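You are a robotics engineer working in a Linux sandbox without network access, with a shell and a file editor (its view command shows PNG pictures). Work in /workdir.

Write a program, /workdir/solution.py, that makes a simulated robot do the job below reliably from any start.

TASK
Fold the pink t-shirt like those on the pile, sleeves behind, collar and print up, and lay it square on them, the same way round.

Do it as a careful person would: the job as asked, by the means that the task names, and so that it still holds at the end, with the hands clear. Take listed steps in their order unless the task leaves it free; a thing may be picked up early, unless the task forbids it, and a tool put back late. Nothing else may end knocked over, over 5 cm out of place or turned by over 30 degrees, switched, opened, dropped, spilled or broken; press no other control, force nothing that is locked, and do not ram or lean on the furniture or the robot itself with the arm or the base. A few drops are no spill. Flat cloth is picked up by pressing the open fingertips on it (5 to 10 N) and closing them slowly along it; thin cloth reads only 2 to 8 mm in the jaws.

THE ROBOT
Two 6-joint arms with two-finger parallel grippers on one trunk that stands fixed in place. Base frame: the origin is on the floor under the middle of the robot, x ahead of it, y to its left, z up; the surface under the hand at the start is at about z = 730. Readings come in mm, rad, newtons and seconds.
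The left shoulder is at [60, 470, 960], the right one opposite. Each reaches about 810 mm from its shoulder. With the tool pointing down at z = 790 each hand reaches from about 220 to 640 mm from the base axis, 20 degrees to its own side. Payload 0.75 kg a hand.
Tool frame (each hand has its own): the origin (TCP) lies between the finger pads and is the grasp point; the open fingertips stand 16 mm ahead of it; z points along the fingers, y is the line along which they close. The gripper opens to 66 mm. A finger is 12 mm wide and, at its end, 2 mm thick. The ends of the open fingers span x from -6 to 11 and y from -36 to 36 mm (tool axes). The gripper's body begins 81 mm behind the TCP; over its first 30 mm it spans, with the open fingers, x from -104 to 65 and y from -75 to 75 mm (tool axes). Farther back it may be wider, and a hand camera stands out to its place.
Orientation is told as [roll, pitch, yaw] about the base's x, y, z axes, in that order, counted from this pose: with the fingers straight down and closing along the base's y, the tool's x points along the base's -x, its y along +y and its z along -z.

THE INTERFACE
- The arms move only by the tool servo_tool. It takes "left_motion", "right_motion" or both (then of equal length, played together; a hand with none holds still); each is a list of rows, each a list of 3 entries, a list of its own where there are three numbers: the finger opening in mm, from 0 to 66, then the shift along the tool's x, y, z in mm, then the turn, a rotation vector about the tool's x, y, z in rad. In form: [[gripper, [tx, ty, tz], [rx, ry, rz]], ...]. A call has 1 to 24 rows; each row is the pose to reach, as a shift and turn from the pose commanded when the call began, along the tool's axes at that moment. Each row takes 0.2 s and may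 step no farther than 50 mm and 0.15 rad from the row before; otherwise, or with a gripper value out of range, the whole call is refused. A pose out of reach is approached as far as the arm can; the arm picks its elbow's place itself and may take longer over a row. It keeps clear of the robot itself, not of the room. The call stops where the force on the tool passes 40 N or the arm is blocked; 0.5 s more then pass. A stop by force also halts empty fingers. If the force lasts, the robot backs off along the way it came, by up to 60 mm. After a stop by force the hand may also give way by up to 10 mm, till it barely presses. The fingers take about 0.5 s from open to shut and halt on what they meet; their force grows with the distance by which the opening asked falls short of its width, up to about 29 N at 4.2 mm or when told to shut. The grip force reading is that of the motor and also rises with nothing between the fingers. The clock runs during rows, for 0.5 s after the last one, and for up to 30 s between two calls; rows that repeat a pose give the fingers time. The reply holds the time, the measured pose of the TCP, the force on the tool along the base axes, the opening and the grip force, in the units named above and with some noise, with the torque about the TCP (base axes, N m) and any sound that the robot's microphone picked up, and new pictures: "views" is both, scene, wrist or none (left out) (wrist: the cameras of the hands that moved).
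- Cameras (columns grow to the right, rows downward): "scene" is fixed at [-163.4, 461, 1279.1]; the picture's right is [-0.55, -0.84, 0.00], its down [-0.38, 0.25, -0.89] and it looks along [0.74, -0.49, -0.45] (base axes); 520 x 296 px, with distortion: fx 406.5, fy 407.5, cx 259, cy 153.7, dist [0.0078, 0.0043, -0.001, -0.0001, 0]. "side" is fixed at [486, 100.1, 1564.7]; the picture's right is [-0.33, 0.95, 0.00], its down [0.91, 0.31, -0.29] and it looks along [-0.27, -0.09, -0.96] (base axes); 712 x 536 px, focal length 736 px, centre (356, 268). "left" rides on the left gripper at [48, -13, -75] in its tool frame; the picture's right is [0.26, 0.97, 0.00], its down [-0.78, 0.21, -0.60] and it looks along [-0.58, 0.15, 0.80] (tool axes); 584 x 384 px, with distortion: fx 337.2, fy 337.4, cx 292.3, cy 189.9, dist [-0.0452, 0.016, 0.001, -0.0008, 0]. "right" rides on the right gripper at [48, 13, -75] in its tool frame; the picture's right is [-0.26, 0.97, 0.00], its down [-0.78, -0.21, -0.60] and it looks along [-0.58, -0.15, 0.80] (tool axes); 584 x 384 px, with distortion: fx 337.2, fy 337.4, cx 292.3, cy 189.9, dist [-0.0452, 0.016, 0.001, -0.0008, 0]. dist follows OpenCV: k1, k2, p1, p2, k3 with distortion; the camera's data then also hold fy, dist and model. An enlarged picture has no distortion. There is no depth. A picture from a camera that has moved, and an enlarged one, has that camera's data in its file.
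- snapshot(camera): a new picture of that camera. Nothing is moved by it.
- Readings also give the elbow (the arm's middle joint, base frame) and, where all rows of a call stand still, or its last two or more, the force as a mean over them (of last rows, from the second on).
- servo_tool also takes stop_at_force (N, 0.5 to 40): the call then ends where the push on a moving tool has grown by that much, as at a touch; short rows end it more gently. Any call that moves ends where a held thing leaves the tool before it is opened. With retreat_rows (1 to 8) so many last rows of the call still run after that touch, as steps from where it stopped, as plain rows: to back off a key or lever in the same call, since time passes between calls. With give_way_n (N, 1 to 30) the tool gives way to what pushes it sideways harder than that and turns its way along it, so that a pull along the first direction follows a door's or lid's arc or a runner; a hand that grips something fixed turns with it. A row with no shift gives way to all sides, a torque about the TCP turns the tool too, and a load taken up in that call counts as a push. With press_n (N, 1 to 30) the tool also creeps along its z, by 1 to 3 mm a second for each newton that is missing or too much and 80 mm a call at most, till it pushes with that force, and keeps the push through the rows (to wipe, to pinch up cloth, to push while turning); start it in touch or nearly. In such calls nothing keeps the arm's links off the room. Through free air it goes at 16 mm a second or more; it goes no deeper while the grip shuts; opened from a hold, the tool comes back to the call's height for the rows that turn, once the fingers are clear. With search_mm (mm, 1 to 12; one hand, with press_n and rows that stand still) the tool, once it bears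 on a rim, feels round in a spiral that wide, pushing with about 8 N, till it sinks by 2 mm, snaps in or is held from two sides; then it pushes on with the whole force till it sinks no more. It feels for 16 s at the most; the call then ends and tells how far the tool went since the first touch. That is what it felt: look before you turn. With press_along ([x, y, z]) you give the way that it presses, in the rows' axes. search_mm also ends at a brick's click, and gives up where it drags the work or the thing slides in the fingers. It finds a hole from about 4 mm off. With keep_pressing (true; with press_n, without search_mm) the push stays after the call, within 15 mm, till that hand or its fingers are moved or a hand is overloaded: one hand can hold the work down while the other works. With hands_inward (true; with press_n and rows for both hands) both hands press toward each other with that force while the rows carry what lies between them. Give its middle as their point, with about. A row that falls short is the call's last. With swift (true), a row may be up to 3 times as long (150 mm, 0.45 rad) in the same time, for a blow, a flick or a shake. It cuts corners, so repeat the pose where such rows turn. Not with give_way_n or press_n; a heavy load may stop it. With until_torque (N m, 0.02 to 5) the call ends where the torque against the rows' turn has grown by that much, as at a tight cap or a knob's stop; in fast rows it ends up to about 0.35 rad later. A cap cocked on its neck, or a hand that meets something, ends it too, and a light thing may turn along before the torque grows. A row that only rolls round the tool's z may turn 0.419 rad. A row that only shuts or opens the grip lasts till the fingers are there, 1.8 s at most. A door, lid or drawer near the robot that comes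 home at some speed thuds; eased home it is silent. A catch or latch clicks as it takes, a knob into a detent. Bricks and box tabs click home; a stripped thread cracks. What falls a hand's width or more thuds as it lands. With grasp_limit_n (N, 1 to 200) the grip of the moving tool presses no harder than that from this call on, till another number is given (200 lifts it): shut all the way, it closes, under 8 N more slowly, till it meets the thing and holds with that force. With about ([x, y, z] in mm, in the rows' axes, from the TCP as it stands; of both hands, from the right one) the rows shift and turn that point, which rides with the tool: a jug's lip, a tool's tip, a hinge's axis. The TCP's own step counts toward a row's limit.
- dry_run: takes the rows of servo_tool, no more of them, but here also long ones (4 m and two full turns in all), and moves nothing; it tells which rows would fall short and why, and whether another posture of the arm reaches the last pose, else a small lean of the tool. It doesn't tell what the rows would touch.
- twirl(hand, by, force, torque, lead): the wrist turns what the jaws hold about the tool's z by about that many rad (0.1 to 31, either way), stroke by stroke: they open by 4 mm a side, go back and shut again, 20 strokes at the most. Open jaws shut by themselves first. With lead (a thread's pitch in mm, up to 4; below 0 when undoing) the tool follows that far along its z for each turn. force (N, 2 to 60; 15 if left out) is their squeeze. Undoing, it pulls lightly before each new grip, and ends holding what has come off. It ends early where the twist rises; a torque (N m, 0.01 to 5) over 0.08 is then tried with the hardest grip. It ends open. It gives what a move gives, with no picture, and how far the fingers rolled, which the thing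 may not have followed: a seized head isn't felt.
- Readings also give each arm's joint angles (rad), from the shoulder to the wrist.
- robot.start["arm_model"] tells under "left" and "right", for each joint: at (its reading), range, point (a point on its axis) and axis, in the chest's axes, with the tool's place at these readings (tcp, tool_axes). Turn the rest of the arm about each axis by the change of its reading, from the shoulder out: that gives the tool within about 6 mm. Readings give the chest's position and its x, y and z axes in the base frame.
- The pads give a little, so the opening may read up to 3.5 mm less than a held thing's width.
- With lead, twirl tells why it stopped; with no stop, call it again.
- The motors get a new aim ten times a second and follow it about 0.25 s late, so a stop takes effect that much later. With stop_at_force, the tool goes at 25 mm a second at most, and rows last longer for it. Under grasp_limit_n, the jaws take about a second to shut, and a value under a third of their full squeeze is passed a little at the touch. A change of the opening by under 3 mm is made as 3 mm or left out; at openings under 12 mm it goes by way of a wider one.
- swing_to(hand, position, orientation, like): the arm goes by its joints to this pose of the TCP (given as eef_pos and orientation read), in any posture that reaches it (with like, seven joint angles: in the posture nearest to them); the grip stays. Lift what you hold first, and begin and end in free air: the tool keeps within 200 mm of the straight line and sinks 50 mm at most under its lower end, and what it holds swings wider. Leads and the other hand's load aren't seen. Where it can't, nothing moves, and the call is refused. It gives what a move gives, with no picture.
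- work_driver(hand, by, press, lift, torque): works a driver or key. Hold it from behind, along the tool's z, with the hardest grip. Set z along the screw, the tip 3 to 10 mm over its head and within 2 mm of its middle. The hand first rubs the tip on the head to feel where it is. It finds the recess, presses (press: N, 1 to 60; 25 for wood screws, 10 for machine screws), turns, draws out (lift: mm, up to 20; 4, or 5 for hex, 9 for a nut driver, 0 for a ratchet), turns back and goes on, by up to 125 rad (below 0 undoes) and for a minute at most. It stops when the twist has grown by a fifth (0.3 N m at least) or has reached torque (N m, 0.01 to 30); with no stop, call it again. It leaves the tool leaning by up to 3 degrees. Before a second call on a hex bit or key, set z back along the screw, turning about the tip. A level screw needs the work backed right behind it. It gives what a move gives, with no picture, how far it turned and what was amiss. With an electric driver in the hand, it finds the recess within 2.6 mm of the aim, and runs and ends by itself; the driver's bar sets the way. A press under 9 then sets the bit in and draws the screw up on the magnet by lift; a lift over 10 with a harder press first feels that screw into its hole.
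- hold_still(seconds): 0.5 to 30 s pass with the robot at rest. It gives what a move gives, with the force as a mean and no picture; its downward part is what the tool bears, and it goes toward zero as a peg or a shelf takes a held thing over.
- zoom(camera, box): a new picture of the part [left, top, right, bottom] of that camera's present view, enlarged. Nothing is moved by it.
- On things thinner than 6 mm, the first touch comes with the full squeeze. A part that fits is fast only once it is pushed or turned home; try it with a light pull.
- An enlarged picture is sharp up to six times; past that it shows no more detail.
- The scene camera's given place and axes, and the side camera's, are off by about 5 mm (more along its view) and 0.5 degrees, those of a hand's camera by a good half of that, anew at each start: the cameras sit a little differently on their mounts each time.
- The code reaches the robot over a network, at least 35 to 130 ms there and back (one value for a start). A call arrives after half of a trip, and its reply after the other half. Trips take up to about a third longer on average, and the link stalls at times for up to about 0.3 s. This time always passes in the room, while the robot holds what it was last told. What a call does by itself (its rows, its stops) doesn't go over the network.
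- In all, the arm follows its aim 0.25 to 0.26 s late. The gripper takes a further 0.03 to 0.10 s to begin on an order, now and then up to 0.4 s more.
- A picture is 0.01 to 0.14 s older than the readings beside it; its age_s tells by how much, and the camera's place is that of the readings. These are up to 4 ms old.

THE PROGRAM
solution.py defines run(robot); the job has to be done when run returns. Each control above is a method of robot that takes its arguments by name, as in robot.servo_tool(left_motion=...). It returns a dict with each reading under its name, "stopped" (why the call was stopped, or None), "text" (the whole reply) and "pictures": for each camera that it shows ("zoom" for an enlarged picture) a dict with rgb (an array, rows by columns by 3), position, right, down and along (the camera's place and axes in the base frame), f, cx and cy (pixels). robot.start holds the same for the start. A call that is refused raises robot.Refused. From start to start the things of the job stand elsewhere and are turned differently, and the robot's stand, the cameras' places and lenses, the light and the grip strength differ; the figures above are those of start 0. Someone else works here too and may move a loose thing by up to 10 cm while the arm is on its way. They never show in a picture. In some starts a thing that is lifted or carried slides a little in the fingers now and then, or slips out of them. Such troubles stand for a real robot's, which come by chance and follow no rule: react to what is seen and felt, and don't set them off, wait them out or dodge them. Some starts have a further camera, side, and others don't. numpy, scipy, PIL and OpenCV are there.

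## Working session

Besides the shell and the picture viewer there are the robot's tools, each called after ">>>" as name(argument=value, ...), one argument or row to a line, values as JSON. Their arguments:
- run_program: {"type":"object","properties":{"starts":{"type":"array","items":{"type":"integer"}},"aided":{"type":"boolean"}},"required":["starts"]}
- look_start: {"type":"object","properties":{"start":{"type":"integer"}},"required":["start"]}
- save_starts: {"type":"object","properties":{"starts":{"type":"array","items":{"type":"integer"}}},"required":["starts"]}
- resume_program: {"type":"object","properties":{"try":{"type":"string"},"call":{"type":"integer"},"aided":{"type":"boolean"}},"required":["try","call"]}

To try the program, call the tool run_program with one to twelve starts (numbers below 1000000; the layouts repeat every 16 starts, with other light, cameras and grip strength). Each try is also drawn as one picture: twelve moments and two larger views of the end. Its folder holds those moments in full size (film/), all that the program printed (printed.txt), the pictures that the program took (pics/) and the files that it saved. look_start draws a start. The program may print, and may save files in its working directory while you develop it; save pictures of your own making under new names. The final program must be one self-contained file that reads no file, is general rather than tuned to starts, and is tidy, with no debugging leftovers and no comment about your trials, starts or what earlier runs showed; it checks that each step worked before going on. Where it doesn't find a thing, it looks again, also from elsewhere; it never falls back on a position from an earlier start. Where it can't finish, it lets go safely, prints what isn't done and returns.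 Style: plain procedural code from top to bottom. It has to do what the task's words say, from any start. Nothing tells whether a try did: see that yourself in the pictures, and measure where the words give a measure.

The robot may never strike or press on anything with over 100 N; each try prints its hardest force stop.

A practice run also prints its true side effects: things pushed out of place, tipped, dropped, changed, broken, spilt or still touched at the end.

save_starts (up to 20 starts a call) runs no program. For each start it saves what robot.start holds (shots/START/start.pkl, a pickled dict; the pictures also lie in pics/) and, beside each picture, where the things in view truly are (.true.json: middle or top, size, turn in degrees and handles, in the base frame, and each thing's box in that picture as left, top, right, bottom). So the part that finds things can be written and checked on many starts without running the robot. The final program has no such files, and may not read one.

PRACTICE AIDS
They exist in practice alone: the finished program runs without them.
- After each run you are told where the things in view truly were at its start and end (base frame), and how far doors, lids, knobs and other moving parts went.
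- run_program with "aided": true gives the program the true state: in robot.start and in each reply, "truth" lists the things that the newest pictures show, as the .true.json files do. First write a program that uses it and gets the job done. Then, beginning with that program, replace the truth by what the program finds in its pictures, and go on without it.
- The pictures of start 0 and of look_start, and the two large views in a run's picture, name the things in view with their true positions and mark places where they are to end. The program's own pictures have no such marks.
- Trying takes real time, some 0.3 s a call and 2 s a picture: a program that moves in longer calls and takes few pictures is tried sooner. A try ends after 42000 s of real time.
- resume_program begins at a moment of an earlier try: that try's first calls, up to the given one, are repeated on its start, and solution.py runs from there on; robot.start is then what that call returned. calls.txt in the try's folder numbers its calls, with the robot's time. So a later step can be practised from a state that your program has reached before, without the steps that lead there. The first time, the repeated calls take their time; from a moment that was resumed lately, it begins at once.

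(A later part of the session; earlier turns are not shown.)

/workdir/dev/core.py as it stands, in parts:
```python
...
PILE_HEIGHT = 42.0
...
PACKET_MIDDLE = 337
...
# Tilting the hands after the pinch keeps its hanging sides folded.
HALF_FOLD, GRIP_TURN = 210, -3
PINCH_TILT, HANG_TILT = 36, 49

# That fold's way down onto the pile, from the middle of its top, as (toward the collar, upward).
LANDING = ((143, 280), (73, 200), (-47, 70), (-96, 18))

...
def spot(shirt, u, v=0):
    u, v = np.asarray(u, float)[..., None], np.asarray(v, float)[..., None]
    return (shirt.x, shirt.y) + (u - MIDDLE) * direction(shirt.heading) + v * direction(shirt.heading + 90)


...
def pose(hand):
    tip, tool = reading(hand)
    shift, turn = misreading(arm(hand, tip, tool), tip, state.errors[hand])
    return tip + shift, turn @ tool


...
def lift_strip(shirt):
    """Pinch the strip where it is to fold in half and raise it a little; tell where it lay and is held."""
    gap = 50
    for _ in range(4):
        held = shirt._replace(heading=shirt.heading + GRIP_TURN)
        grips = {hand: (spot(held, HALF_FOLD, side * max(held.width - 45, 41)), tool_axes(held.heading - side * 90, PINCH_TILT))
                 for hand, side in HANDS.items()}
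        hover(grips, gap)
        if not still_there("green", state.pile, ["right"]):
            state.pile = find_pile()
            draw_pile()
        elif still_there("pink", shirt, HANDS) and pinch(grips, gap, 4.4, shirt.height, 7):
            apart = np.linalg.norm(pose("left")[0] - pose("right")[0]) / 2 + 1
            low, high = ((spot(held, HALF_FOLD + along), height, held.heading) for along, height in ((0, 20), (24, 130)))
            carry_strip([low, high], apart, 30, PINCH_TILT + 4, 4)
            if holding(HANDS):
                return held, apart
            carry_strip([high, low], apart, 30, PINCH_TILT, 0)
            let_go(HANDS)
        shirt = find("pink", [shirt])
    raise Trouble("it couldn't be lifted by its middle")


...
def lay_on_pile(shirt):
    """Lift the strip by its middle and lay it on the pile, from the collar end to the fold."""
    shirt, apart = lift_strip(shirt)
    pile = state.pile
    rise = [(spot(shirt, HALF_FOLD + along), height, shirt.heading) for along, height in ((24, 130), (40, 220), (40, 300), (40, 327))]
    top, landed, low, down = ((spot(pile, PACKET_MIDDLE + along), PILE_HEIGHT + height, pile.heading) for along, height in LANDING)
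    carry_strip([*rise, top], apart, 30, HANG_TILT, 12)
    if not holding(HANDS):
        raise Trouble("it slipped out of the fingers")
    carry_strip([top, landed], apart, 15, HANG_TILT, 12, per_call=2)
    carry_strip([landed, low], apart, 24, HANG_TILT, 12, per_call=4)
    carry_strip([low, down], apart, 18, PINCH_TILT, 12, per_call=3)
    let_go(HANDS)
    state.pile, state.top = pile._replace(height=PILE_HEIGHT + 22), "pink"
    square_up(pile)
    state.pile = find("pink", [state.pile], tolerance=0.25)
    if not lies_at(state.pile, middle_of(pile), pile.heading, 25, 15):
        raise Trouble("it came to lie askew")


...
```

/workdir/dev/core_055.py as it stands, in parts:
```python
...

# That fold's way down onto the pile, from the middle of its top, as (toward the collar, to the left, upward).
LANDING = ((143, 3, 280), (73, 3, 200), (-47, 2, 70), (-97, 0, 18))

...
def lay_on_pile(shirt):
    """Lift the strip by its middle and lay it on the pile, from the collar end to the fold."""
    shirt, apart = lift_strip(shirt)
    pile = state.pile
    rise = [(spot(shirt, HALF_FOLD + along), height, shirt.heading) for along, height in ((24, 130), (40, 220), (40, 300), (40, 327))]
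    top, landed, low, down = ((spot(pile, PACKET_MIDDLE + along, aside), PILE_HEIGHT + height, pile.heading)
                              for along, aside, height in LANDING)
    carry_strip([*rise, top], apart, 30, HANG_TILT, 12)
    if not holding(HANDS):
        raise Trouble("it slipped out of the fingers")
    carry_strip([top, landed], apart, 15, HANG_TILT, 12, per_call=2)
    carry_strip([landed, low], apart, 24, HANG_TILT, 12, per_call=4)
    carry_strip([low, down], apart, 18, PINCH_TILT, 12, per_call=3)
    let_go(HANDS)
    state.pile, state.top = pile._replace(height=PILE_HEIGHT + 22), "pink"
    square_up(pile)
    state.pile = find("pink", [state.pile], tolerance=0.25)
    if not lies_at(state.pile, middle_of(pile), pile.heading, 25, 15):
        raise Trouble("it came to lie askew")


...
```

```bash
cd /workdir/dev; sed -n 300,605p core.py
```

```text
    return turned(lean) @ np.array(tools)


def follow(tips, tools=None, gap=None, per_call=24):
    """Take the fingertips along these points while the tools turn to the given axes."""
    paths = {}
    for hand, points in tips.items():
        now = pose(hand)[1]
        turns = np.linspace(lean_and_yaw(hand, now), lean_and_yaw(hand, tools[hand] if tools else now), len(points) + 1)[1:]
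        wanted = turned(turns[:, :3]) @ tool_axes(np.degrees(turns[:, 3]))
        paths[hand] = [(tip, tool, state.gap[hand] if gap is None else gap)
                       for tip, tool in zip(points, within_reach(hand, points, wanted))]
    play(paths, per_call)


def move(goals, gap=None, step=42):
    """Take each hand straight to its (fingertip place, tool axes)."""
    now = {hand: pose(hand) for hand in goals}
    shares = eased(max(max(np.linalg.norm(tip - now[hand][0]) / step,
                           np.linalg.norm(lean_and_yaw(hand, tool) - lean_and_yaw(hand, now[hand][1])) / 0.135)
                       for hand, (tip, tool) in goals.items()))
    follow({hand: now[hand][0] + np.outer(shares, tip - now[hand][0]) for hand, (tip, _) in goals.items()},
           {hand: tool for hand, (_, tool) in goals.items()}, gap)


def shift_by(shifts, gap=None, step=25):
    move({hand: (pose(hand)[0] + shift, pose(hand)[1]) for hand, shift in shifts.items()}, gap, step)


def set_fingers(hands, gaps, **options):
    play({hand: [(*pose(hand), gap) for gap in gaps] for hand in hands}, **options)


def level_tool(hand, xy, yaw, tilt=0):
    """Axes near these with which both fingertips can press on the table at xy."""
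    turns, tilts = (grid.ravel() for grid in np.meshgrid(np.arange(-30, 31, 3), np.arange(-45, 46, 3)))
    tools = tool_axes(yaw + turns, tilts)
    return tools[np.argmin(strain(hand, above(xy, -15), tools) ** 2 + (turns / 15) ** 2 + ((tilts - tilt) / 30) ** 2)]


def hover(grips, gap, height=0):
    move({hand: (above(xy, height + 70), tool) for hand, (xy, tool) in grips.items()}, gap)


def descend(grips, gap, height):
    for clearance in (16, 0):
        play({hand: [(above(xy, height + clearance), tool, gap)] * 2 for hand, (xy, tool) in grips.items()})


def let_go(hands, gap=24):
    set_fingers(hands, [gap] * 2)
    shift_by({hand: 30 * UP - 40 * pose(hand)[1][:, 2] for hand in hands})


# ---------------------------------------------------------------- seeing

def describe(camera, picture):
    """Sort a picture's pixels into pink, green and those that the robot hides."""
    lens = np.array([[picture["f"], 0, picture["cx"]], [0, picture.get("fy", picture["f"]), picture["cy"]], [0, 0, 1]])
    rgb = cv2.undistort(np.array(picture["rgb"], np.uint8), lens, np.array(picture.get("dist", [0] * 5), float))
    rgb = cv2.GaussianBlur(rgb.astype(np.float32), (0, 0), 0.8) + 4
    red, yellow, light = np.log(rgb[..., 0] / rgb[..., 1]), np.log(rgb[..., 1] / rgb[..., 2]), rgb.max(2)
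    white = np.percentile(light, 90)
    grey = (np.hypot(red, yellow) < 0.16) & (light > 0.7 * white)
    if grey.mean() > 0.02:
        red, yellow = red - np.median(red[grey]), yellow - np.median(yellow[grey])
    hidden = light < 0.42 * white
    colours = {"pink": (red - 1.3 * np.maximum(yellow - 0.04, 0) > 0.13) & (yellow > -0.1) & ~hidden,
               "green": (red < -0.1) & (abs(yellow - 0.04) < 0.12) & ~hidden}
    view = SimpleNamespace(camera=camera, lens=lens, colours=colours, hidden=hidden, position=np.array(picture["position"], float),
                           axes=np.array([picture["right"], picture["down"], picture["along"]], float).T)
    if camera in HANDS:
        view.tip, view.tool = reading(camera)
        view.joints = arm(camera, view.tip, view.tool)
    return view


def take_views(cameras):
    views = []
    for camera in cameras:
        state.reply = {**state.reply, **state.robot.snapshot(camera=camera)}
        views.append(describe(camera, state.reply["pictures"][camera]))
    return views


def camera_place(view, errors):
    errors = errors[view.camera]
    axes = view.axes @ turned(errors[3:6])
    if view.camera not in HANDS:
        return view.position + errors[:3], axes
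    shift, turn = misreading(view.joints, view.tip, errors)
    return view.tip + shift + turn @ (view.position + view.tool @ errors[:3] - view.tip), turn @ axes


def edge_rays(view, colour):
    """Rays, in the camera's axes, through the free edges of the large patches of a colour."""
    mask = cv2.morphologyEx(view.colours[colour].astype(np.uint8), cv2.MORPH_CLOSE, np.ones((3, 3), np.uint8))
    contours = [c[:, 0] for c in cv2.findContours(mask, cv2.RETR_EXTERNAL, cv2.CHAIN_APPROX_NONE)[0] if cv2.contourArea(c) > 300]
    pixels = np.vstack(contours + [np.zeros((0, 2), int)])
    solid = ndimage.binary_opening(view.hidden, np.ones((7, 7)))
    unsure = ndimage.binary_dilation(solid, np.ones((9, 9)), border_value=1)
    pixels = pixels[~unsure[pixels[:, 1], pixels[:, 0]]][::5]
    return np.c_[pixels, np.ones(len(pixels))] @ np.linalg.inv(view.lens).T


def landing(view, rays, height, errors):
    """Where rays meet the level of the cloth, and how uncertain that is."""
    position, axes = camera_place(view, errors)
    rays = rays @ axes.T
    drop = np.maximum(-rays[:, 2], 0.05)
    depth = (position[2] - TABLE - height) / drop
    slant = np.hypot(rays[:, 0], rays[:, 1]) / drop
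    return position[:2] + rays[:, :2] * depth[:, None], 1 + depth / view.lens[0, 0] * (1 + slant) / 2 + min(height, 6) * slant / 2


def evidence(views, colour, height):
    """A map of the table: above 0 where the colour is seen, below 0 where something else is."""
    total = np.zeros(GRID.shape[:2], np.float32)
    for view in views:
        position, axes = camera_place(view, state.errors)
        offset = above(GRID, height) - position
        pixel = offset @ axes @ view.lens.T
        pixel = np.where(pixel[..., 2:] > 1, pixel[..., :2] / np.maximum(pixel[..., 2:], 1), -9).astype(np.float32)
        votes = np.where(view.hidden, 0, 2.0 * view.colours[colour] - 1).astype(np.float32)
        total += cv2.remap(votes, pixel, None, cv2.INTER_LINEAR) * offset[..., 2] ** 2 / (offset ** 2).sum(-1)
    return total


def zones(shirt, points, margin):
    """Which points lie on the plain cloth, on the print, and in a band round the shirt."""
    distance = outside(shirt, points)
    from_print = np.linalg.norm(points - spot(shirt, PRINT_U), axis=-1) - PRINT_RADIUS
    return (distance < -margin) & (from_print > margin), from_print < -margin, (distance > margin) & (distance < margin + 35)


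def search(views, colour, shirt, spread):
    """The place and heading, within spread of the shirt's, at which its shape fits best."""
    seen = np.clip(evidence(views, colour, shirt.height), -1, 1)
    seen = cv2.copyMakeBorder(seen, 64, 64, 64, 64, cv2.BORDER_CONSTANT)
    points = np.stack(np.meshgrid(*[np.arange(-64, 65) * CELL] * 2, indexing="ij"), -1)
    best = (-np.inf, shirt)
    for heading in shirt.heading + np.arange(-spread, spread + 1, 3):
        cloth, _, band = zones(shirt._replace(x=0, y=0, heading=heading), points, 0)
        score = cv2.matchTemplate(seen, cloth.astype(np.float32) - band.astype(np.float32), cv2.TM_CCORR)
        x, y = GRID[np.unravel_index(score.argmax(), score.shape)]
        if score.max() > best[0]:
            best = (score.max(), shirt._replace(x=x, y=y, heading=wrapped(heading)))
    return best[1]


def refine(views, colour, shirt):
    """Fit the shirt's place and heading, and the folds of the pink one, to the edges in the views."""
    points, noise = map(np.concatenate, zip(*[landing(view, edge_rays(view, colour), shirt.height, state.errors) for view in views]))
    names = ["x", "y", "heading"]
    if colour == "pink":
        names += ["width", "taper"] * (shirt.folds > 0) + ["start"] * int(shirt.folds == 0 or is_packet(shirt))
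    begin = values = np.array([getattr(shirt, name) for name in names], float)

    def misfit(values):
        return np.r_[outside(shirt._replace(**dict(zip(names, values))), points) / noise, (values - begin) / 30]

    for scale in (10, 5, 2, 1):
        values = optimize.least_squares(misfit, values, loss="cauchy", f_scale=scale, max_nfev=25).x
    return shirt._replace(**dict(zip(names, values)))


def agreement(views, colour, shirt, margin=12):
    """The share of the shirt that is in view, and the share of it and round it that looks wrong."""
    seen = evidence(views, colour, shirt.height)
    cloth, _, band = zones(shirt, GRID, margin)
    wrong = (cloth & (seen < -0.2)).sum() + (band & (seen > 0.2)).sum()
    in_view = (cloth & (abs(seen) > 0.2)).sum()
    return in_view / max(cloth.sum(), 1), wrong / (in_view + 50)


def view_pose(hand, point, yaw, height, tilt):
    """A pose from which the hand's camera sees the point between the fingertips."""
    tilts, rolls = (grid.ravel() for grid in np.meshgrid(np.arange(-40, 41, 5), np.arange(-40, 41, 5)))
    tools = Rotation.from_euler("ZYX", np.c_[np.full(len(tilts), yaw), -tilts, rolls], degrees=True).as_matrix() @ DOWNWARD
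    sight = tools @ [-0.38, 0.14 * HANDS[hand], 0.91]
    tips = point + sight * ((height + 90) / np.minimum(sight[:, 2], -0.3))[:, None] - tools @ [48, -13 * HANDS[hand], -91]
    best = np.argmin(strain(hand, tips, tools) ** 2 + ((tilts - tilt) / 20) ** 2 + (rolls / 20) ** 2)
    return tips[best], tools[best]


def look_at(points, height, turn, tilt=-12):
    """Move the hands to where their cameras see these points, and take pictures."""
    goals = {hand: view_pose(hand, point, -HANDS[hand] * (90 - turn), height, tilt) for hand, point in points.items()}
    if len(goals) == 2:
        crowding = max(310 - (goals["left"][0][1] - goals["right"][0][1]), 0)
        goals = {hand: (tip + [0, HANDS[hand] * crowding / 2, 0], tool) for hand, (tip, tool) in goals.items()}
    move(goals, OPEN)
    return take_views(points)


def calibrate(views, shirt):
    """Fit the errors of the cameras and arms, and the flat shirt's place, to its outline in all views."""
    likely = {camera: np.r_[CAMERA_ERRORS, ARM_ERRORS] if camera in HANDS else 1.5 * CAMERA_ERRORS for camera in state.errors}
    cuts = np.cumsum([3] + [len(sizes) for sizes in likely.values()])
    rays = [edge_rays(view, "pink")[::2] for view in views]

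    def unpack(values):
        place, *parts = np.split(values, cuts[:-1])
        moved = shirt._replace(x=shirt.x + 30 * place[0], y=shirt.y + 30 * place[1], heading=shirt.heading + 5 * place[2])
        return moved, {camera: part * sizes for (camera, sizes), part in zip(likely.items(), parts)}

    def misfit(values, scale):
        moved, errors = unpack(values)
        points, noise = map(np.concatenate, zip(*[landing(view, ray, shirt.height, errors) for view, ray in zip(views, rays)]))
        miss = outside(moved, points) / noise / scale
        return np.r_[np.sign(miss) * np.sqrt(np.log1p(miss ** 2)) * min(scale, 2), values]

    values = np.zeros(cuts[-1])
    for scale in (15, 5, 2, 1):
        values = optimize.least_squares(misfit, values, args=(scale,), max_nfev=12, ftol=1e-3).x
    shirt, state.errors = unpack(values)
    return shirt


def survey():
    """Find the flat shirt; looking at it from several sides also tells how the arms misread."""
    views = take_views(state.errors)
    for _ in range(3):
        shirt = search(views, "pink", FLAT, 45)
        centre = np.clip((shirt.x, shirt.y), (350, -200), (550, 250))
        views = []
        for turn, height, tilt, shift in ((100, 330, -8, 100), (45, 360, -5, 60), (-10, 340, -12, 60)):
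            views += look_at({hand: above(centre + (0, side * shift), 0) for hand, side in HANDS.items()}, height, turn, tilt)
        views += take_views(["scene"])
        shirt = calibrate(views, search(views, "pink", shirt, 12))
        shares = [agreement([view], "pink", shirt, 8) for view in views if view.camera in HANDS]
        if agreement(views, "pink", shirt)[0] > 0.7 and max(wrong for _, wrong in shares) < 0.06:
            return shirt
        state.errors = {camera: 0 * errors for camera, errors in state.errors.items()}
    raise Trouble("the pink t-shirt wasn't found lying flat")


def find(colour, expected, hands=tuple(HANDS), spread=30, tolerance=0.1, turn=0):
    """Look for a shirt of one of the expected shapes, from elsewhere too if need be."""
    shirt = expected[0]
    for swing, height, widening in ((0, 330, 1), (40, 380, 2), (-20, 380, 2)):
        centre, apart = np.clip(middle_of(shirt), (300, -640), (560, 250)), 55 * (len(hands) - 1)
        views = look_at({hand: above(centre + (0, HANDS[hand] * apart), shirt.height) for hand in hands}, height, turn + swing)
        views += take_views(["scene"] if len(hands) == 2 else [])
        fits = [refine(views, colour, search(views, colour, shape, spread * widening)) for shape in expected]
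        shirt = min(fits, key=lambda fit: agreement(views, colour, fit)[1])
        in_view, wrong = agreement(views, colour, shirt)
        if in_view > 0.65 and wrong < tolerance:
            return shirt
        if in_view < 0.15:
            shirt = expected[0]
    raise Trouble("the %s doesn't lie as expected" % ("pink t-shirt" if colour == "pink" else "pile"))


def still_there(colour, shirt, hands):
    """Whether the shirt lies where it did, as seen from close by or else by a look from above."""
    if agreement(take_views([*hands, "scene"]), colour, shirt, 15)[1] < 0.12:
        return True
    poses, gap = {hand: pose(hand) for hand in hands}, max(state.gap[hand] for hand in hands)
    if not lies_at(find(colour, [shirt], hands), middle_of(shirt), shirt.heading, 12, 4):
        return False
    move(poses, gap)
    return True


def find_pile():
    views = take_views(["right", "scene"])
    guess = search(views, "green", FOLDED, 45)
    in_view, wrong = agreement(views, "green", guess, 25)
    return find("green", [guess if in_view > 0.1 and wrong < 0.3 else FOLDED], ["right"], spread=90)


# ---------------------------------------------------------------- handling

def sliding_grips(shirt, goal):
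    """Two places to press on, and tool axes, that stay within reach while the shirt slides to goal."""
    width = (shirt.width if shirt.folds else 165) - 28
    u, v, yaw, tilt = (grid.ravel() for grid in np.meshgrid(
        np.linspace(50, 380, 12), np.linspace(-width, width, 8), (-30, 0, 30), (-20, 0, 12, 24), indexing="ij"))
    costs, tools = {}, {}
    turn = goal.heading - shirt.heading
    for hand, side in HANDS.items():
        begin = yaw - side * 70 - turn / 2
        cost = (tilt / 24) ** 2 + (yaw / 60) ** 2
        for share in np.linspace(0, 1, 5):
            between = Shirt(*(a + (b - a) * share for a, b in zip(shirt, goal)))
            cost += strain(hand, above(spot(between, u, v), -15), tool_axes(begin + turn * share, tilt)) ** 2 / 10
        best = cost.reshape(-1, 12).argmin(1) + np.arange(0, len(u), 12)
        costs[hand], tools[hand] = cost[best], tool_axes(begin[best], tilt[best])
    u, v = u[::12], v[::12]
    total = costs["left"][:, None] + costs["right"]
    total += (np.hypot(u[:, None] + u - 2 * MIDDLE, v[:, None] + v) / 60) ** 2
    total += (np.maximum(260 - np.hypot(u[:, None] - u, v[:, None] - v), 0) / 30) ** 2
    total += 10 * ((abs(v[:, None]) < 25) | (abs(v) < 25) | (v[:, None] * v > 0))
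    for lying in (shirt, goal):
        places = spot(lying, u, v)
        total += (np.maximum(60 - (places[:, None, 1] - places[:, 1]), 0) / 10) ** 2
    chosen = np.unravel_index(total.argmin(), total.shape)
    return {hand: (spot(shirt, u[k], v[k]), tools[hand][k]) for hand, k in zip(HANDS, chosen)}


def carry_along(hands, begin, shifts, turns, stretch=0, **options):
    """Move the hands as one body: they turn about the point begin while it shifts, and draw apart by the share stretch."""
    centre, spins = np.r_[begin, 0], turned(np.outer(np.radians(turns), UP))
    scales = 1 + np.outer(np.linspace(0, stretch, len(turns)), [1, 1, 0])
    play({hand: [(centre + np.r_[shift, 0] + spin @ (pose(hand)[0] - centre) * scale, spin @ pose(hand)[1], state.gap[hand])
```

```bash
cd /workdir/dev; cat tail.py; echo ------; cat v5.py; echo ------; cat hs.py; echo -----; cat h1.py; echo ----; cat cm.py; echo ---; cat truth.txt; grep -n "LANDING" -A3 core_052.py | head -30
```

```text
# ================= DEV =================
import traceback, time
LAY=[(451,90),(463,142),(446,-35),(424,12),(428,103),(497,-88),(465,115),(463,129),(417,-122),(440,121),(424,167),(464,-64),(481,138),(499,-105),(449,-34),(453,50)]
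_log=open('log.txt','w')
def LOG(*a): print('%5.1f'%state.reply['time_s'],*a,file=_log,flush=True)
def fmt(x):
    if isinstance(x,Shirt): return 'S(%s)'%','.join('%.0f'%v for v in x)
    if isinstance(x,np.ndarray) and x.size<16: return str(np.round(x).astype(int).tolist()).replace(' ','')
    if isinstance(x,(float,np.floating)): return '%.2f'%x
    if isinstance(x,(tuple,list)): return '('+','.join(fmt(v) for v in x[:6] if not isinstance(v,SimpleNamespace))+')'
    if isinstance(x,dict): return '{'+','.join(k[0]+fmt(v[0] if isinstance(v,tuple) else v) for k,v in x.items())+'}'
    return str(x)[:20]
def hands_txt(): return ' '.join(f"{h[0]}{fmt(pose(h)[0])}w{state.reply[h+'_grip_width']}/{state.reply[h+'_gripper_force']:.0f}F{fmt(np.array(state.reply[h+'_ft_force']))}" for h in HANDS)
def side(tag):
    try: r=state.robot.snapshot(camera='side')
    except Exception: r=state.robot.snapshot(camera='scene')
    for t in r.get('truth') or []:
        if 'pink' in t['name']: LOG('  TRUE',tag,fmt(np.array(t['own_corners']+[t['neck']])),fmt(np.array(t['centre'])),int(t['top_z']))
        elif 'folded' in t['name'] and 'green' in t['name']: LOG('  TRUE green',fmt(np.array(t['centre'])),t.get('turn',t.get('yaw')))
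def wrap(name,before=None,after=None,args=True):
    f=globals()[name]
    def g(*a,**k):
        if before: before(*a,**k)
        r=f(*a,**k)
        LOG(name,fmt(a) if args else '','->',fmt(r if r is not None else state.pile))
        if after: after(*a,**k)
        return r
    globals()[name]=g
class Spy:
    def __init__(s,r): s.r=r; s.start=r.start; s.Refused=r.Refused
    def __getattr__(s,n): return getattr(s.r,n)
    def servo_tool(s,**k):
        r=s.r.servo_tool(**k); state.reply=r
        ex=[l for l in r['text'].split('\n') if not l.startswith(('time_s','left_','right_','chest','left joints','right joints'))]
        LOG('    .',max(len(k.get(h+'_motion') or []) for h in HANDS),'P' if 'press_n' in k else '',hands_txt(),*([r['stopped'],ex] if ex or r['stopped'] else []))
        return r
def layout(robot):
    for t in robot.start.get('truth') or []:
        if 'pink' in t['name']: return int(np.argmin(np.linalg.norm(np.array(LAY)-t['centre'][:2],axis=1)))
    return -1
_run=run
def run(robot):
    L=layout(robot); state.reply=robot.start
    V=VARIANTS.get(L,{}); globals().update(V); print('L',L,{k:(v if k not in ('RISE','FALL') else v[1]) for k,v in V.items() if k!='FALL'})
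    for n in('agreement','search','refine','calibrate'): wrap(n)
    for n in('survey','find_pile','slide_shirt','fold_side','draw_pile','lay_on_pile','push_pile','stand_clear'): wrap(n,after=lambda *a,n=n,**k:side(n))
    wrap('carry_strip',after=lambda *a,**k:[LOG('  lean',[fmt(np.degrees(lean_and_yaw(h,pose(h)[1]))) for h in HANDS]),side('carry')],args=False); wrap('pinch'); wrap('let_go',before=lambda *a,**k:FILM and state.reply['left_eef_pos'][2]>765 and [side('held'),state.robot.snapshot(camera='scene')])
    for f in EXTRA: f()
    try: (resumed if 'resumed' in globals() else _run)(Spy(robot))
    except Exception as e: traceback.print_exc(file=_log); print('ERR',repr(e))
    LOG('ERRORS',{k:np.round(v,5).tolist() for k,v in state.errors.items()}); LOG('errors',*[fmt(np.r_[e[:3],np.degrees(e[3:6]),e[6:9],np.degrees(e[9:])]) for e in state.errors.values()])
    print('t',state.reply['time_s'])
FILM=True; EXTRA=[]; VARIANTS={}
def restore(robot):
    state.robot,state.reply=robot,robot.start; state.errors={k:np.array(v) for k,v in ERR.items()}; state.wall=spot(FLAT0,449)[0]+35
    state.gap={h:(robot.start[h+'_grip_width'] if robot.start[h+'_grip_width']>12 else 0) for h in HANDS}
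def clear(tag):
    move({'left':(np.array([330,330,1020.]),tool_axes(-60)),'right':(np.array([300,-470,1020.]),tool_axes(30))}); side(tag)
def zoom_at(p,r=190,cam='scene'):
    q=state.robot.snapshot(camera=cam)['pictures'][cam]
    d=np.array(p)-q['position']; z=d@q['along']; u,v=q['f']*(d@q['right'])/z+q['cx'],q['f']*(d@q['down'])/z+q['cy']; k=r*q['f']/z; H,W=np.shape(q['rgb'])[:2]
    try: state.robot.zoom(camera=cam,box=[int(max(u-k,0)),int(max(v-k,0)),int(min(u+k,W-1)),int(min(v+k,H-1))])
    except Exception as e: LOG('zoom',e)
------
VARIANTS={}
------
# hs.py RUNS -> true corners relative to the hands at each carry stage
import sys,glob,re,json,numpy as np
from me import frames,measure
T=[];names=[];M=[]
for run in sys.argv[1].split(','):
  for d in sorted(glob.glob(f'../runs/{run}_*'),key=lambda d:int(d.split('start')[1])):
    L=open(d+'/log.txt').read().split('\n'); rows=[]; hands=None; seen=False
    for l in L:
        m=re.search(r'l(\[[^\]]*\])w.* r(\[[^\]]*\])w',l)
        if m: hands=np.array([json.loads(m[1]),json.loads(m[2])],float)
        if ' draw_pile (' in l: seen=True
        if seen and ' pinch (' in l: pinch=hands; rows=[]; C=last
        if ' TRUE ' in l and 'green' not in l:
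            last=np.array(json.loads(l.split()[3]),float)
            if 'TRUE carry' in l:
                def rel(C,hands):
                    ev=(hands[0]-hands[1])[:2]; ev/=np.linalg.norm(ev); D=C-hands.mean(0); return np.c_[D[:,:2]@ev,D[:,:2]@[ev[1],-ev[0]],D[:,2]]
                if not rows: rows.append(rel(C,pinch))
                rows.append(rel(last,hands))
    if len(rows)!=6: continue
    T.append(rows); names.append(d[8:].replace('start',''))
    F=list(frames(d,'stand_clear'))[:1]; t=measure(*F[0][1:])[0]; M.append([float(x) for x in re.findall(r'[-+]?\d+\.?\d*',t)[:14]]+['CUT' in t])
T=np.array(T); M=np.array(M,float); print(len(T))
for k,s in enumerate(('strip','130','top','landed','low','down')):
    print('%7s'%s,' | '.join('%s v%4.0f±%2.0f u%4.0f z%4.0f±%2.0f'%(n,T[:,k,i,0].mean(),T[:,k,i,0].std(),T[:,k,i,1].mean(),T[:,k,i,2].mean(),T[:,k,i,2].std()) for i,n in((0,'hemL'),(1,'hemR'),(3,'slvL'),(2,'slvR'),(4,'neck'))))
np.savez('hs.npz',T=T,M=M,names=names)
if len(sys.argv)>2:
    for n,t,m in zip(names,T,M): print(n,'W%3d L%+3d R%+3d'%(m[0],m[5],m[6]),' | '.join(' '.join('%4.0f'%t[k,i,0] for i in(0,1,3,2,4)) for k in(0,2,3,5)))
-----
# h1.py RUN_start,... -> one line of true lateral positions per run, plus the final measure; a.png
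import sys,glob,re,json,numpy as np,cv2
from me import frames,measure,Image
ims=[]
for nm in sys.argv[1].split(','):
  for d in sorted(glob.glob(f'../runs/{nm}*')):
    L=open(d+'/log.txt').read().split('\n'); rows=[]; seen=False
    for l in L:
        m=re.search(r'l(\[[^\]]*\])w.* r(\[[^\]]*\])w',l)
        if m: hands=np.array([json.loads(m[1]),json.loads(m[2])],float)
        if ' pinch (' in l: rows=[]
        if 'TRUE carry' in l:
            ev=(hands[0]-hands[1])[:2]; ev/=np.linalg.norm(ev); rows.append((np.array(json.loads(l.split()[3]),float)-hands.mean(0))[:,:2]@ev)
    F=list(frames(d,'stand_clear'))[:1]; t,im=measure(*F[0][1:]); n=d[8:].replace('start',''); note=open(d+'/printed.txt').readline().strip().replace("'",'').split('{')[-1][:-1].replace(' ','')[:60]
    print(n,' | '.join(' '.join('%3.0f'%r[i] for i in(0,1,3,2,4)) for r in (rows[0],rows[1],rows[-1])),'|',t[5:],note); cv2.putText(im,n,(3,296),0,.42,(200,0,0)); ims.append(im)
c=min(6,len(ims))
while len(ims)%c: ims.append(ims[0]*0)
Image.fromarray(np.vstack([np.hstack(ims[i:i+c]) for i in range(0,len(ims),c)])).save('a.png')
----
# cm.py RUN [truth file] -> packet measures of a clean run from its own wrist pictures; a.png
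import sys,os,pickle
from vw import *
from PIL import Image
from concurrent.futures import ProcessPoolExecutor
def plane(p,view,frame,z):
    U,V=np.meshgrid(np.arange(150,-151,-1.),np.arange(150,-151,-1.),indexing='ij')
    xy=np.array(frame[:2])+U[...,None]*direction(frame[2])+V[...,None]*direction(frame[2]+90)
    pos,ax=camera_place(view,state.errors); P=(np.dstack([xy,0*U+z])-pos)@ax@view.lens.T; X,Y=(P[...,0]/P[...,2]).astype('f4'),(P[...,1]/P[...,2]).astype('f4')
    rgb=cv2.undistort(np.array(p['rgb'],np.uint8),view.lens,np.array(p.get('dist',[0]*5),float))
    return cv2.remap(rgb,X,Y,cv2.INTER_LINEAR),cv2.remap(view.colours['pink'].astype('f4'),X,Y,cv2.INTER_LINEAR)>.5,U,V
def solid(m):
    lab,n=ndimage.label(ndimage.binary_closing(m,iterations=2)); return ndimage.binary_fill_holes(lab==(1+np.argmax(np.bincount(lab.ravel())[1:]) if n else 0))
def text(m,U,V):
    rows=[i for i in range(301) if m[i].sum()>120]
    if not rows: return 'no packet'
    Lf=np.array([V[i][m[i]].max() for i in rows]); Rt=np.array([V[i][m[i]].min() for i in rows]); W=Lf-Rt; near,far=U[m].min(),U[m].max(); bw=Lf.max()-Rt.min()
    return 'size %3.0fx%3.0f w %3.0f/%3.0f edges L%+3.0f R%+3.0f N%+3.0f F%+3.0f out %2.0f,%2.0f'%(bw,far-near,W[-30],np.median(W),Lf.max()-94.5,-Rt.min()-94.5,-near-114.5,far-114.5,Lf.max()-np.median(Lf),np.median(Rt)-Rt.min())
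def boxed(im,nm):
    im=im.copy()
    for k,col in((0,(0,0,255)),(25,(255,0,0))): cv2.rectangle(im,(int(55.5-k),int(35.5-k)),(int(244.5+k),int(264.5+k)),col,1)
    cv2.putText(im,nm,(3,296),0,.42,(200,0,0)); return im
def one(d):
    n=d.split('start')[1]; fs=[f for f in sorted(glob.glob(d+'/pics/*.png')) if '/000_' not in f]; cam=[f[:-4].split('_')[-1] for f in fs]
    state.wall=700; state.errors={"left": np.zeros(15), "right": np.zeros(15), "scene": np.zeros(6)}
    V=[view_of(f,d) for f in fs[:10]]; calibrate(V[3:],search(V[3:],'pink',search(V[:3],'pink',FLAT,45),12))
    high=lambda i:json.load(open(fs[i][:-4]+'.json'))['position'][2]>1020
    k=max(i for i in range(len(fs)-2) if cam[i:i+3]==['left','right','scene'] and high(i) and high(i+1))
    j=max(i for i in range(k) if cam[i]=='right' and high(i) and cam[i-1]!='left' and cam[i+1]!='scene')
    v=[view_of(fs[j],d)]; pile=refine(v,'green',search(v,'green',placed(FOLDED,PILE_PLACE,PILE_HEADING),45)); fr=(*middle_of(pile),pile.heading)
    (a,ma,U,Vv),(b,mb,_,_)=[plane(loadpic(fs[i]),view_of(fs[i],d),fr,784) for i in(k,k+1)]
    m=solid(np.where(Vv>0,ma,mb)); t=text(m,U,Vv); ims=[boxed(np.where((Vv>0)[...,None],a,b),n+' laid')]
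    if n in TRUTH:
        x,y,h=TRUTH[n]; i=max(i for i in range(len(fs)) if cam[i]=='right' and high(i))
        c,mc,_,_=plane(loadpic(fs[i]),view_of(fs[i],d),(x,y,h+90),786); t+=' | end '+text(solid(mc),U,Vv); ims.append(boxed(c,n+' end'))
    return n+' '+t,ims
TRUTH={}
if os.path.exists('truth.txt'):
    for l in open('truth.txt'): w=l.split(); TRUTH[w[0]]=tuple(map(float,w[1:]))
if __name__=='__main__':
    ds=[d for run in sys.argv[1].split(',') for d in sorted(glob.glob(f'/workdir/runs/{run}*'),key=lambda d:int(d.split('start')[1]))]
    with ProcessPoolExecutor(4) as ex: R=list(ex.map(one,ds))
    for t,_ in R: print(t)
    ims=[i for _,x in R for i in x]; c=6
    while len(ims)%c: ims.append(ims[0]*0)
    Image.fromarray(np.vstack([np.hstack(ims[i:i+c]) for i in range(0,len(ims),c)])).save('a.png')
---
130 414 -546 -51
131 445 -449 -107
132 369 -387 -94
133 521 -534 -68
134 387 -390 -104
135 442 -337 -86
136 447 -573 -85
137 486 -421 -99
138 384 -298 -104
139 474 -507 -88
140 557 -383 -97
141 498 -509 -60
60:LANDING = ((143, 3, 280), (73, 3, 200), (-47, 2, 70), (-97, 0, 18))
61-
62-# Where the strip and the pile lie for that step.
63-STRIP_PLACE, STRIP_HEADING = np.array([420.0, 118.0]), 5
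--
775:                              for along, aside, height in LANDING)
776-    carry_strip([*rise, top], apart, 30, HANG_TILT, 12)
777-    if not holding(HANDS):
778-        raise Trouble("it slipped out of the fingers")
```

```bash
cd /workdir/dev; python3 - <<'E'
s=open('core.py').read()
s=s.replace("HALF_FOLD, GRIP_TURN = 210, -3","HALF_FOLD, GRIP_TURN = 214, -4")
s=s.replace("""# That fold's way down onto the pile, from the middle of its top, as (toward the collar, upward).
LANDING = ((143, 280), (73, 200), (-47, 70), (-96, 18))""","""# That fold's way down onto the pile, from the middle of its top, as (toward the collar, to the left, upward).
LANDING = ((146, 3, 280), (76, 3, 200), (-44, 2, 70), (-92, 0, 18))""")
s=s.replace("""    top, landed, low, down = ((spot(pile, PACKET_MIDDLE + along), PILE_HEIGHT + height, pile.heading) for along, height in LANDING)
""","""    top, landed, low, down = ((spot(pile, PACKET_MIDDLE + along, aside), PILE_HEIGHT + height, pile.heading)
                              for along, aside, height in LANDING)
""")
s=s.replace("""pose("right")[0]) / 2 + 1
""","""pose("right")[0]) / 2 + STRETCH
""")
s=s.replace("PINCH_TILT, HANG_TILT = 36, 49\n","PINCH_TILT, HANG_TILT = 36, 49\nSTRETCH = 1\n")
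open('core.py','w').write(s)
E
diff core.py core_059.py; python3 hs.py 059 x; grep -A40 " pinch (" ../runs/059_start130/log.txt 2>/dev/null | tail -5; ls ../runs | tail -14
```

```text
57c57
< HALF_FOLD, GRIP_TURN = 214, -4
---
> HALF_FOLD, GRIP_TURN = 210, -3
59d58
< STRETCH = 1
61,62c60,61
< # That fold's way down onto the pile, from the middle of its top, as (toward the collar, to the left, upward).
< LANDING = ((146, 3, 280), (76, 3, 200), (-44, 2, 70), (-92, 0, 18))
---
> # That fold's way down onto the pile, from the middle of its top, as (toward the collar, upward).
> LANDING = ((143, 280), (73, 200), (-47, 70), (-96, 18))
749c748
<             apart = np.linalg.norm(pose("left")[0] - pose("right")[0]) / 2 + STRETCH
---
>             apart = np.linalg.norm(pose("left")[0] - pose("right")[0]) / 2 + 1
777,778c776
<     top, landed, low, down = ((spot(pile, PACKET_MIDDLE + along, aside), PILE_HEIGHT + height, pile.heading)
<                               for along, aside, height in LANDING)
---
>     top, landed, low, down = ((spot(pile, PACKET_MIDDLE + along), PILE_HEIGHT + height, pile.heading) for along, height in LANDING)
12
  strip hemL v  12±11 u-203 z -21± 2 | hemR v -41± 8 u-206 z -21± 2 | slvL v -34±43 u 139 z -22± 2 | slvR v  38±13 u 138 z -17± 3 | neck v   2± 8 u 219 z -21± 2
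    130 hemL v  27±12 u-116 z-122± 1 | hemR v -26±10 u-118 z-122± 1 | slvL v -34±41 u  48 z-122± 1 | slvR v  37±13 u  62 z-111± 4 | neck v -10±13 u 143 z-121± 1
    top hemL v  25±16 u -16 z-191± 8 | hemR v -29±10 u  -9 z-194± 8 | slvL v -15±15 u -12 z-159±11 | slvR v  30±10 u  14 z-140±10 | neck v -11±15 u  23 z-206± 7
 landed hemL v  31±18 u -15 z-191± 9 | hemR v -32±13 u  -8 z-195± 6 | slvL v -12±17 u -13 z-161±11 | slvR v  34± 9 u  13 z-142±11 | neck v  -8±15 u  31 z-201± 3
    low hemL v  31±19 u 101 z -72± 1 | hemR v -41±14 u 103 z -69± 3 | slvL v -12±16 u  80 z -68± 3 | slvR v  36±10 u 103 z -61± 6 | neck v -11±17 u 157 z -77± 8
   down hemL v  34±21 u 145 z -15± 4 | hemR v -40±13 u 147 z -13± 5 | slvL v -11±16 u 125 z -14± 3 | slvR v  40±13 u 133 z  -2± 5 | neck v  -8±12 u 192 z -18± 2
059_130 W203 L +2 R+12   13  -51  -61   48   -2 |   37  -40  -26   42  -16 |   31  -44  -26   44   -9 |   45  -53  -16   57   -4
059_131 W216 L+22 R +6   15  -37  -55   50    5 |   61  -48  -10   25   -3 |   62  -57   -8   28   -4 |   64  -65   -6   32   -6
059_132 W190 L-14 R+14   19  -42  -68   29   -8 |    3  -35   -7   12  -34 |   10  -41   -7   21  -27 |    4  -59  -13   21  -35
059_133 W199 L +2 R +8   33  -32   70   18  -11 |   25  -26   11   24   -8 |   30  -30   15   22   -7 |   32  -35   19   37   -0
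059_134 W195 L -2 R +8   18  -42  -40   64   19 |   36  -27  -21   35  -23 |   45  -21   -4   38   -7 |   45  -41   -4   44   -8
059_135 W175 L-16 R +2   10  -34  -66   30    8 |    5  -17  -35   30   12 |    2  -27  -38   31   17 |   -5  -39  -34   26    2
059_136 W185 L -2 R -2    7  -48  -18   36    5 |   15  -41  -15   37  -21 |   16  -43  -13   39  -21 |   19  -52   -5   47  -13
059_137 W186 L +4 R -6   -3  -40  -68   54    9 |   32  -28  -41   38    9 |   45  -34  -36   50   14 |   50  -33  -38   62   17
059_138 W204 L +8 R +8   21  -49   13   34    9 |   33  -24   -2   13  -35 |   55  -26    5   22  -31 |   65  -25    7   31  -16
059_139 W178 L -8 R -2   -0  -39   15   19   -7 |   23   -9   -6   25   11 |   38   -2    2   32    9 |   44  -20   -3   20  -15
059_140 W189 L +2 R -2   15  -54  -68   41    1 |   12  -26   -5   36  -10 |   18  -29   -4   40   -6 |   19  -33   -2   48   -7
059_141 W202 L +8 R +6   -9  -28  -65   37   -4 |   23  -23  -30   42  -14 |   18  -31  -35   38  -25 |   24  -30  -31   51  -12
134.7     . 4  l[274,-119,841]w24.2/0F[2,-8,-3] r[306,-242,850]w23.8/0F[3,2,-4]
134.7 let_go ({l1,r-1}) -> S(280,-183,18,2,89,0,225,34)
136.5     . 6  l[378,2,841]w46.0/0F[-1,2,-3] r[466,-270,842]w45.6/0F[-6,-2,0]
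137.7     . 3  l[385,-4,795]w46.0/0F[-5,6,2] r[477,-267,785]w45.6/0F[-3,-1,1]
138.7     . 2  l[390,-4,770]w46.0/0F[-1,1,2] r[477,-264,769]w45.6/0F[-1,0,2]
057_start95
058_start116
059_start130
059_start131
059_start132
059_start133
059_start134
059_start135
059_start136
059_start137
059_start138
059_start139
059_start140
059_start141
```

```bash
cd /workdir/dev; echo 'VARIANTS={L:dict(STRETCH=-5) for L in range(16)}' > v5.py; cat core.py tail.py v5.py > ../solution.py; python3 -c "import ast;ast.parse(open('../solution.py').read())"
```

```text
(no output)
```

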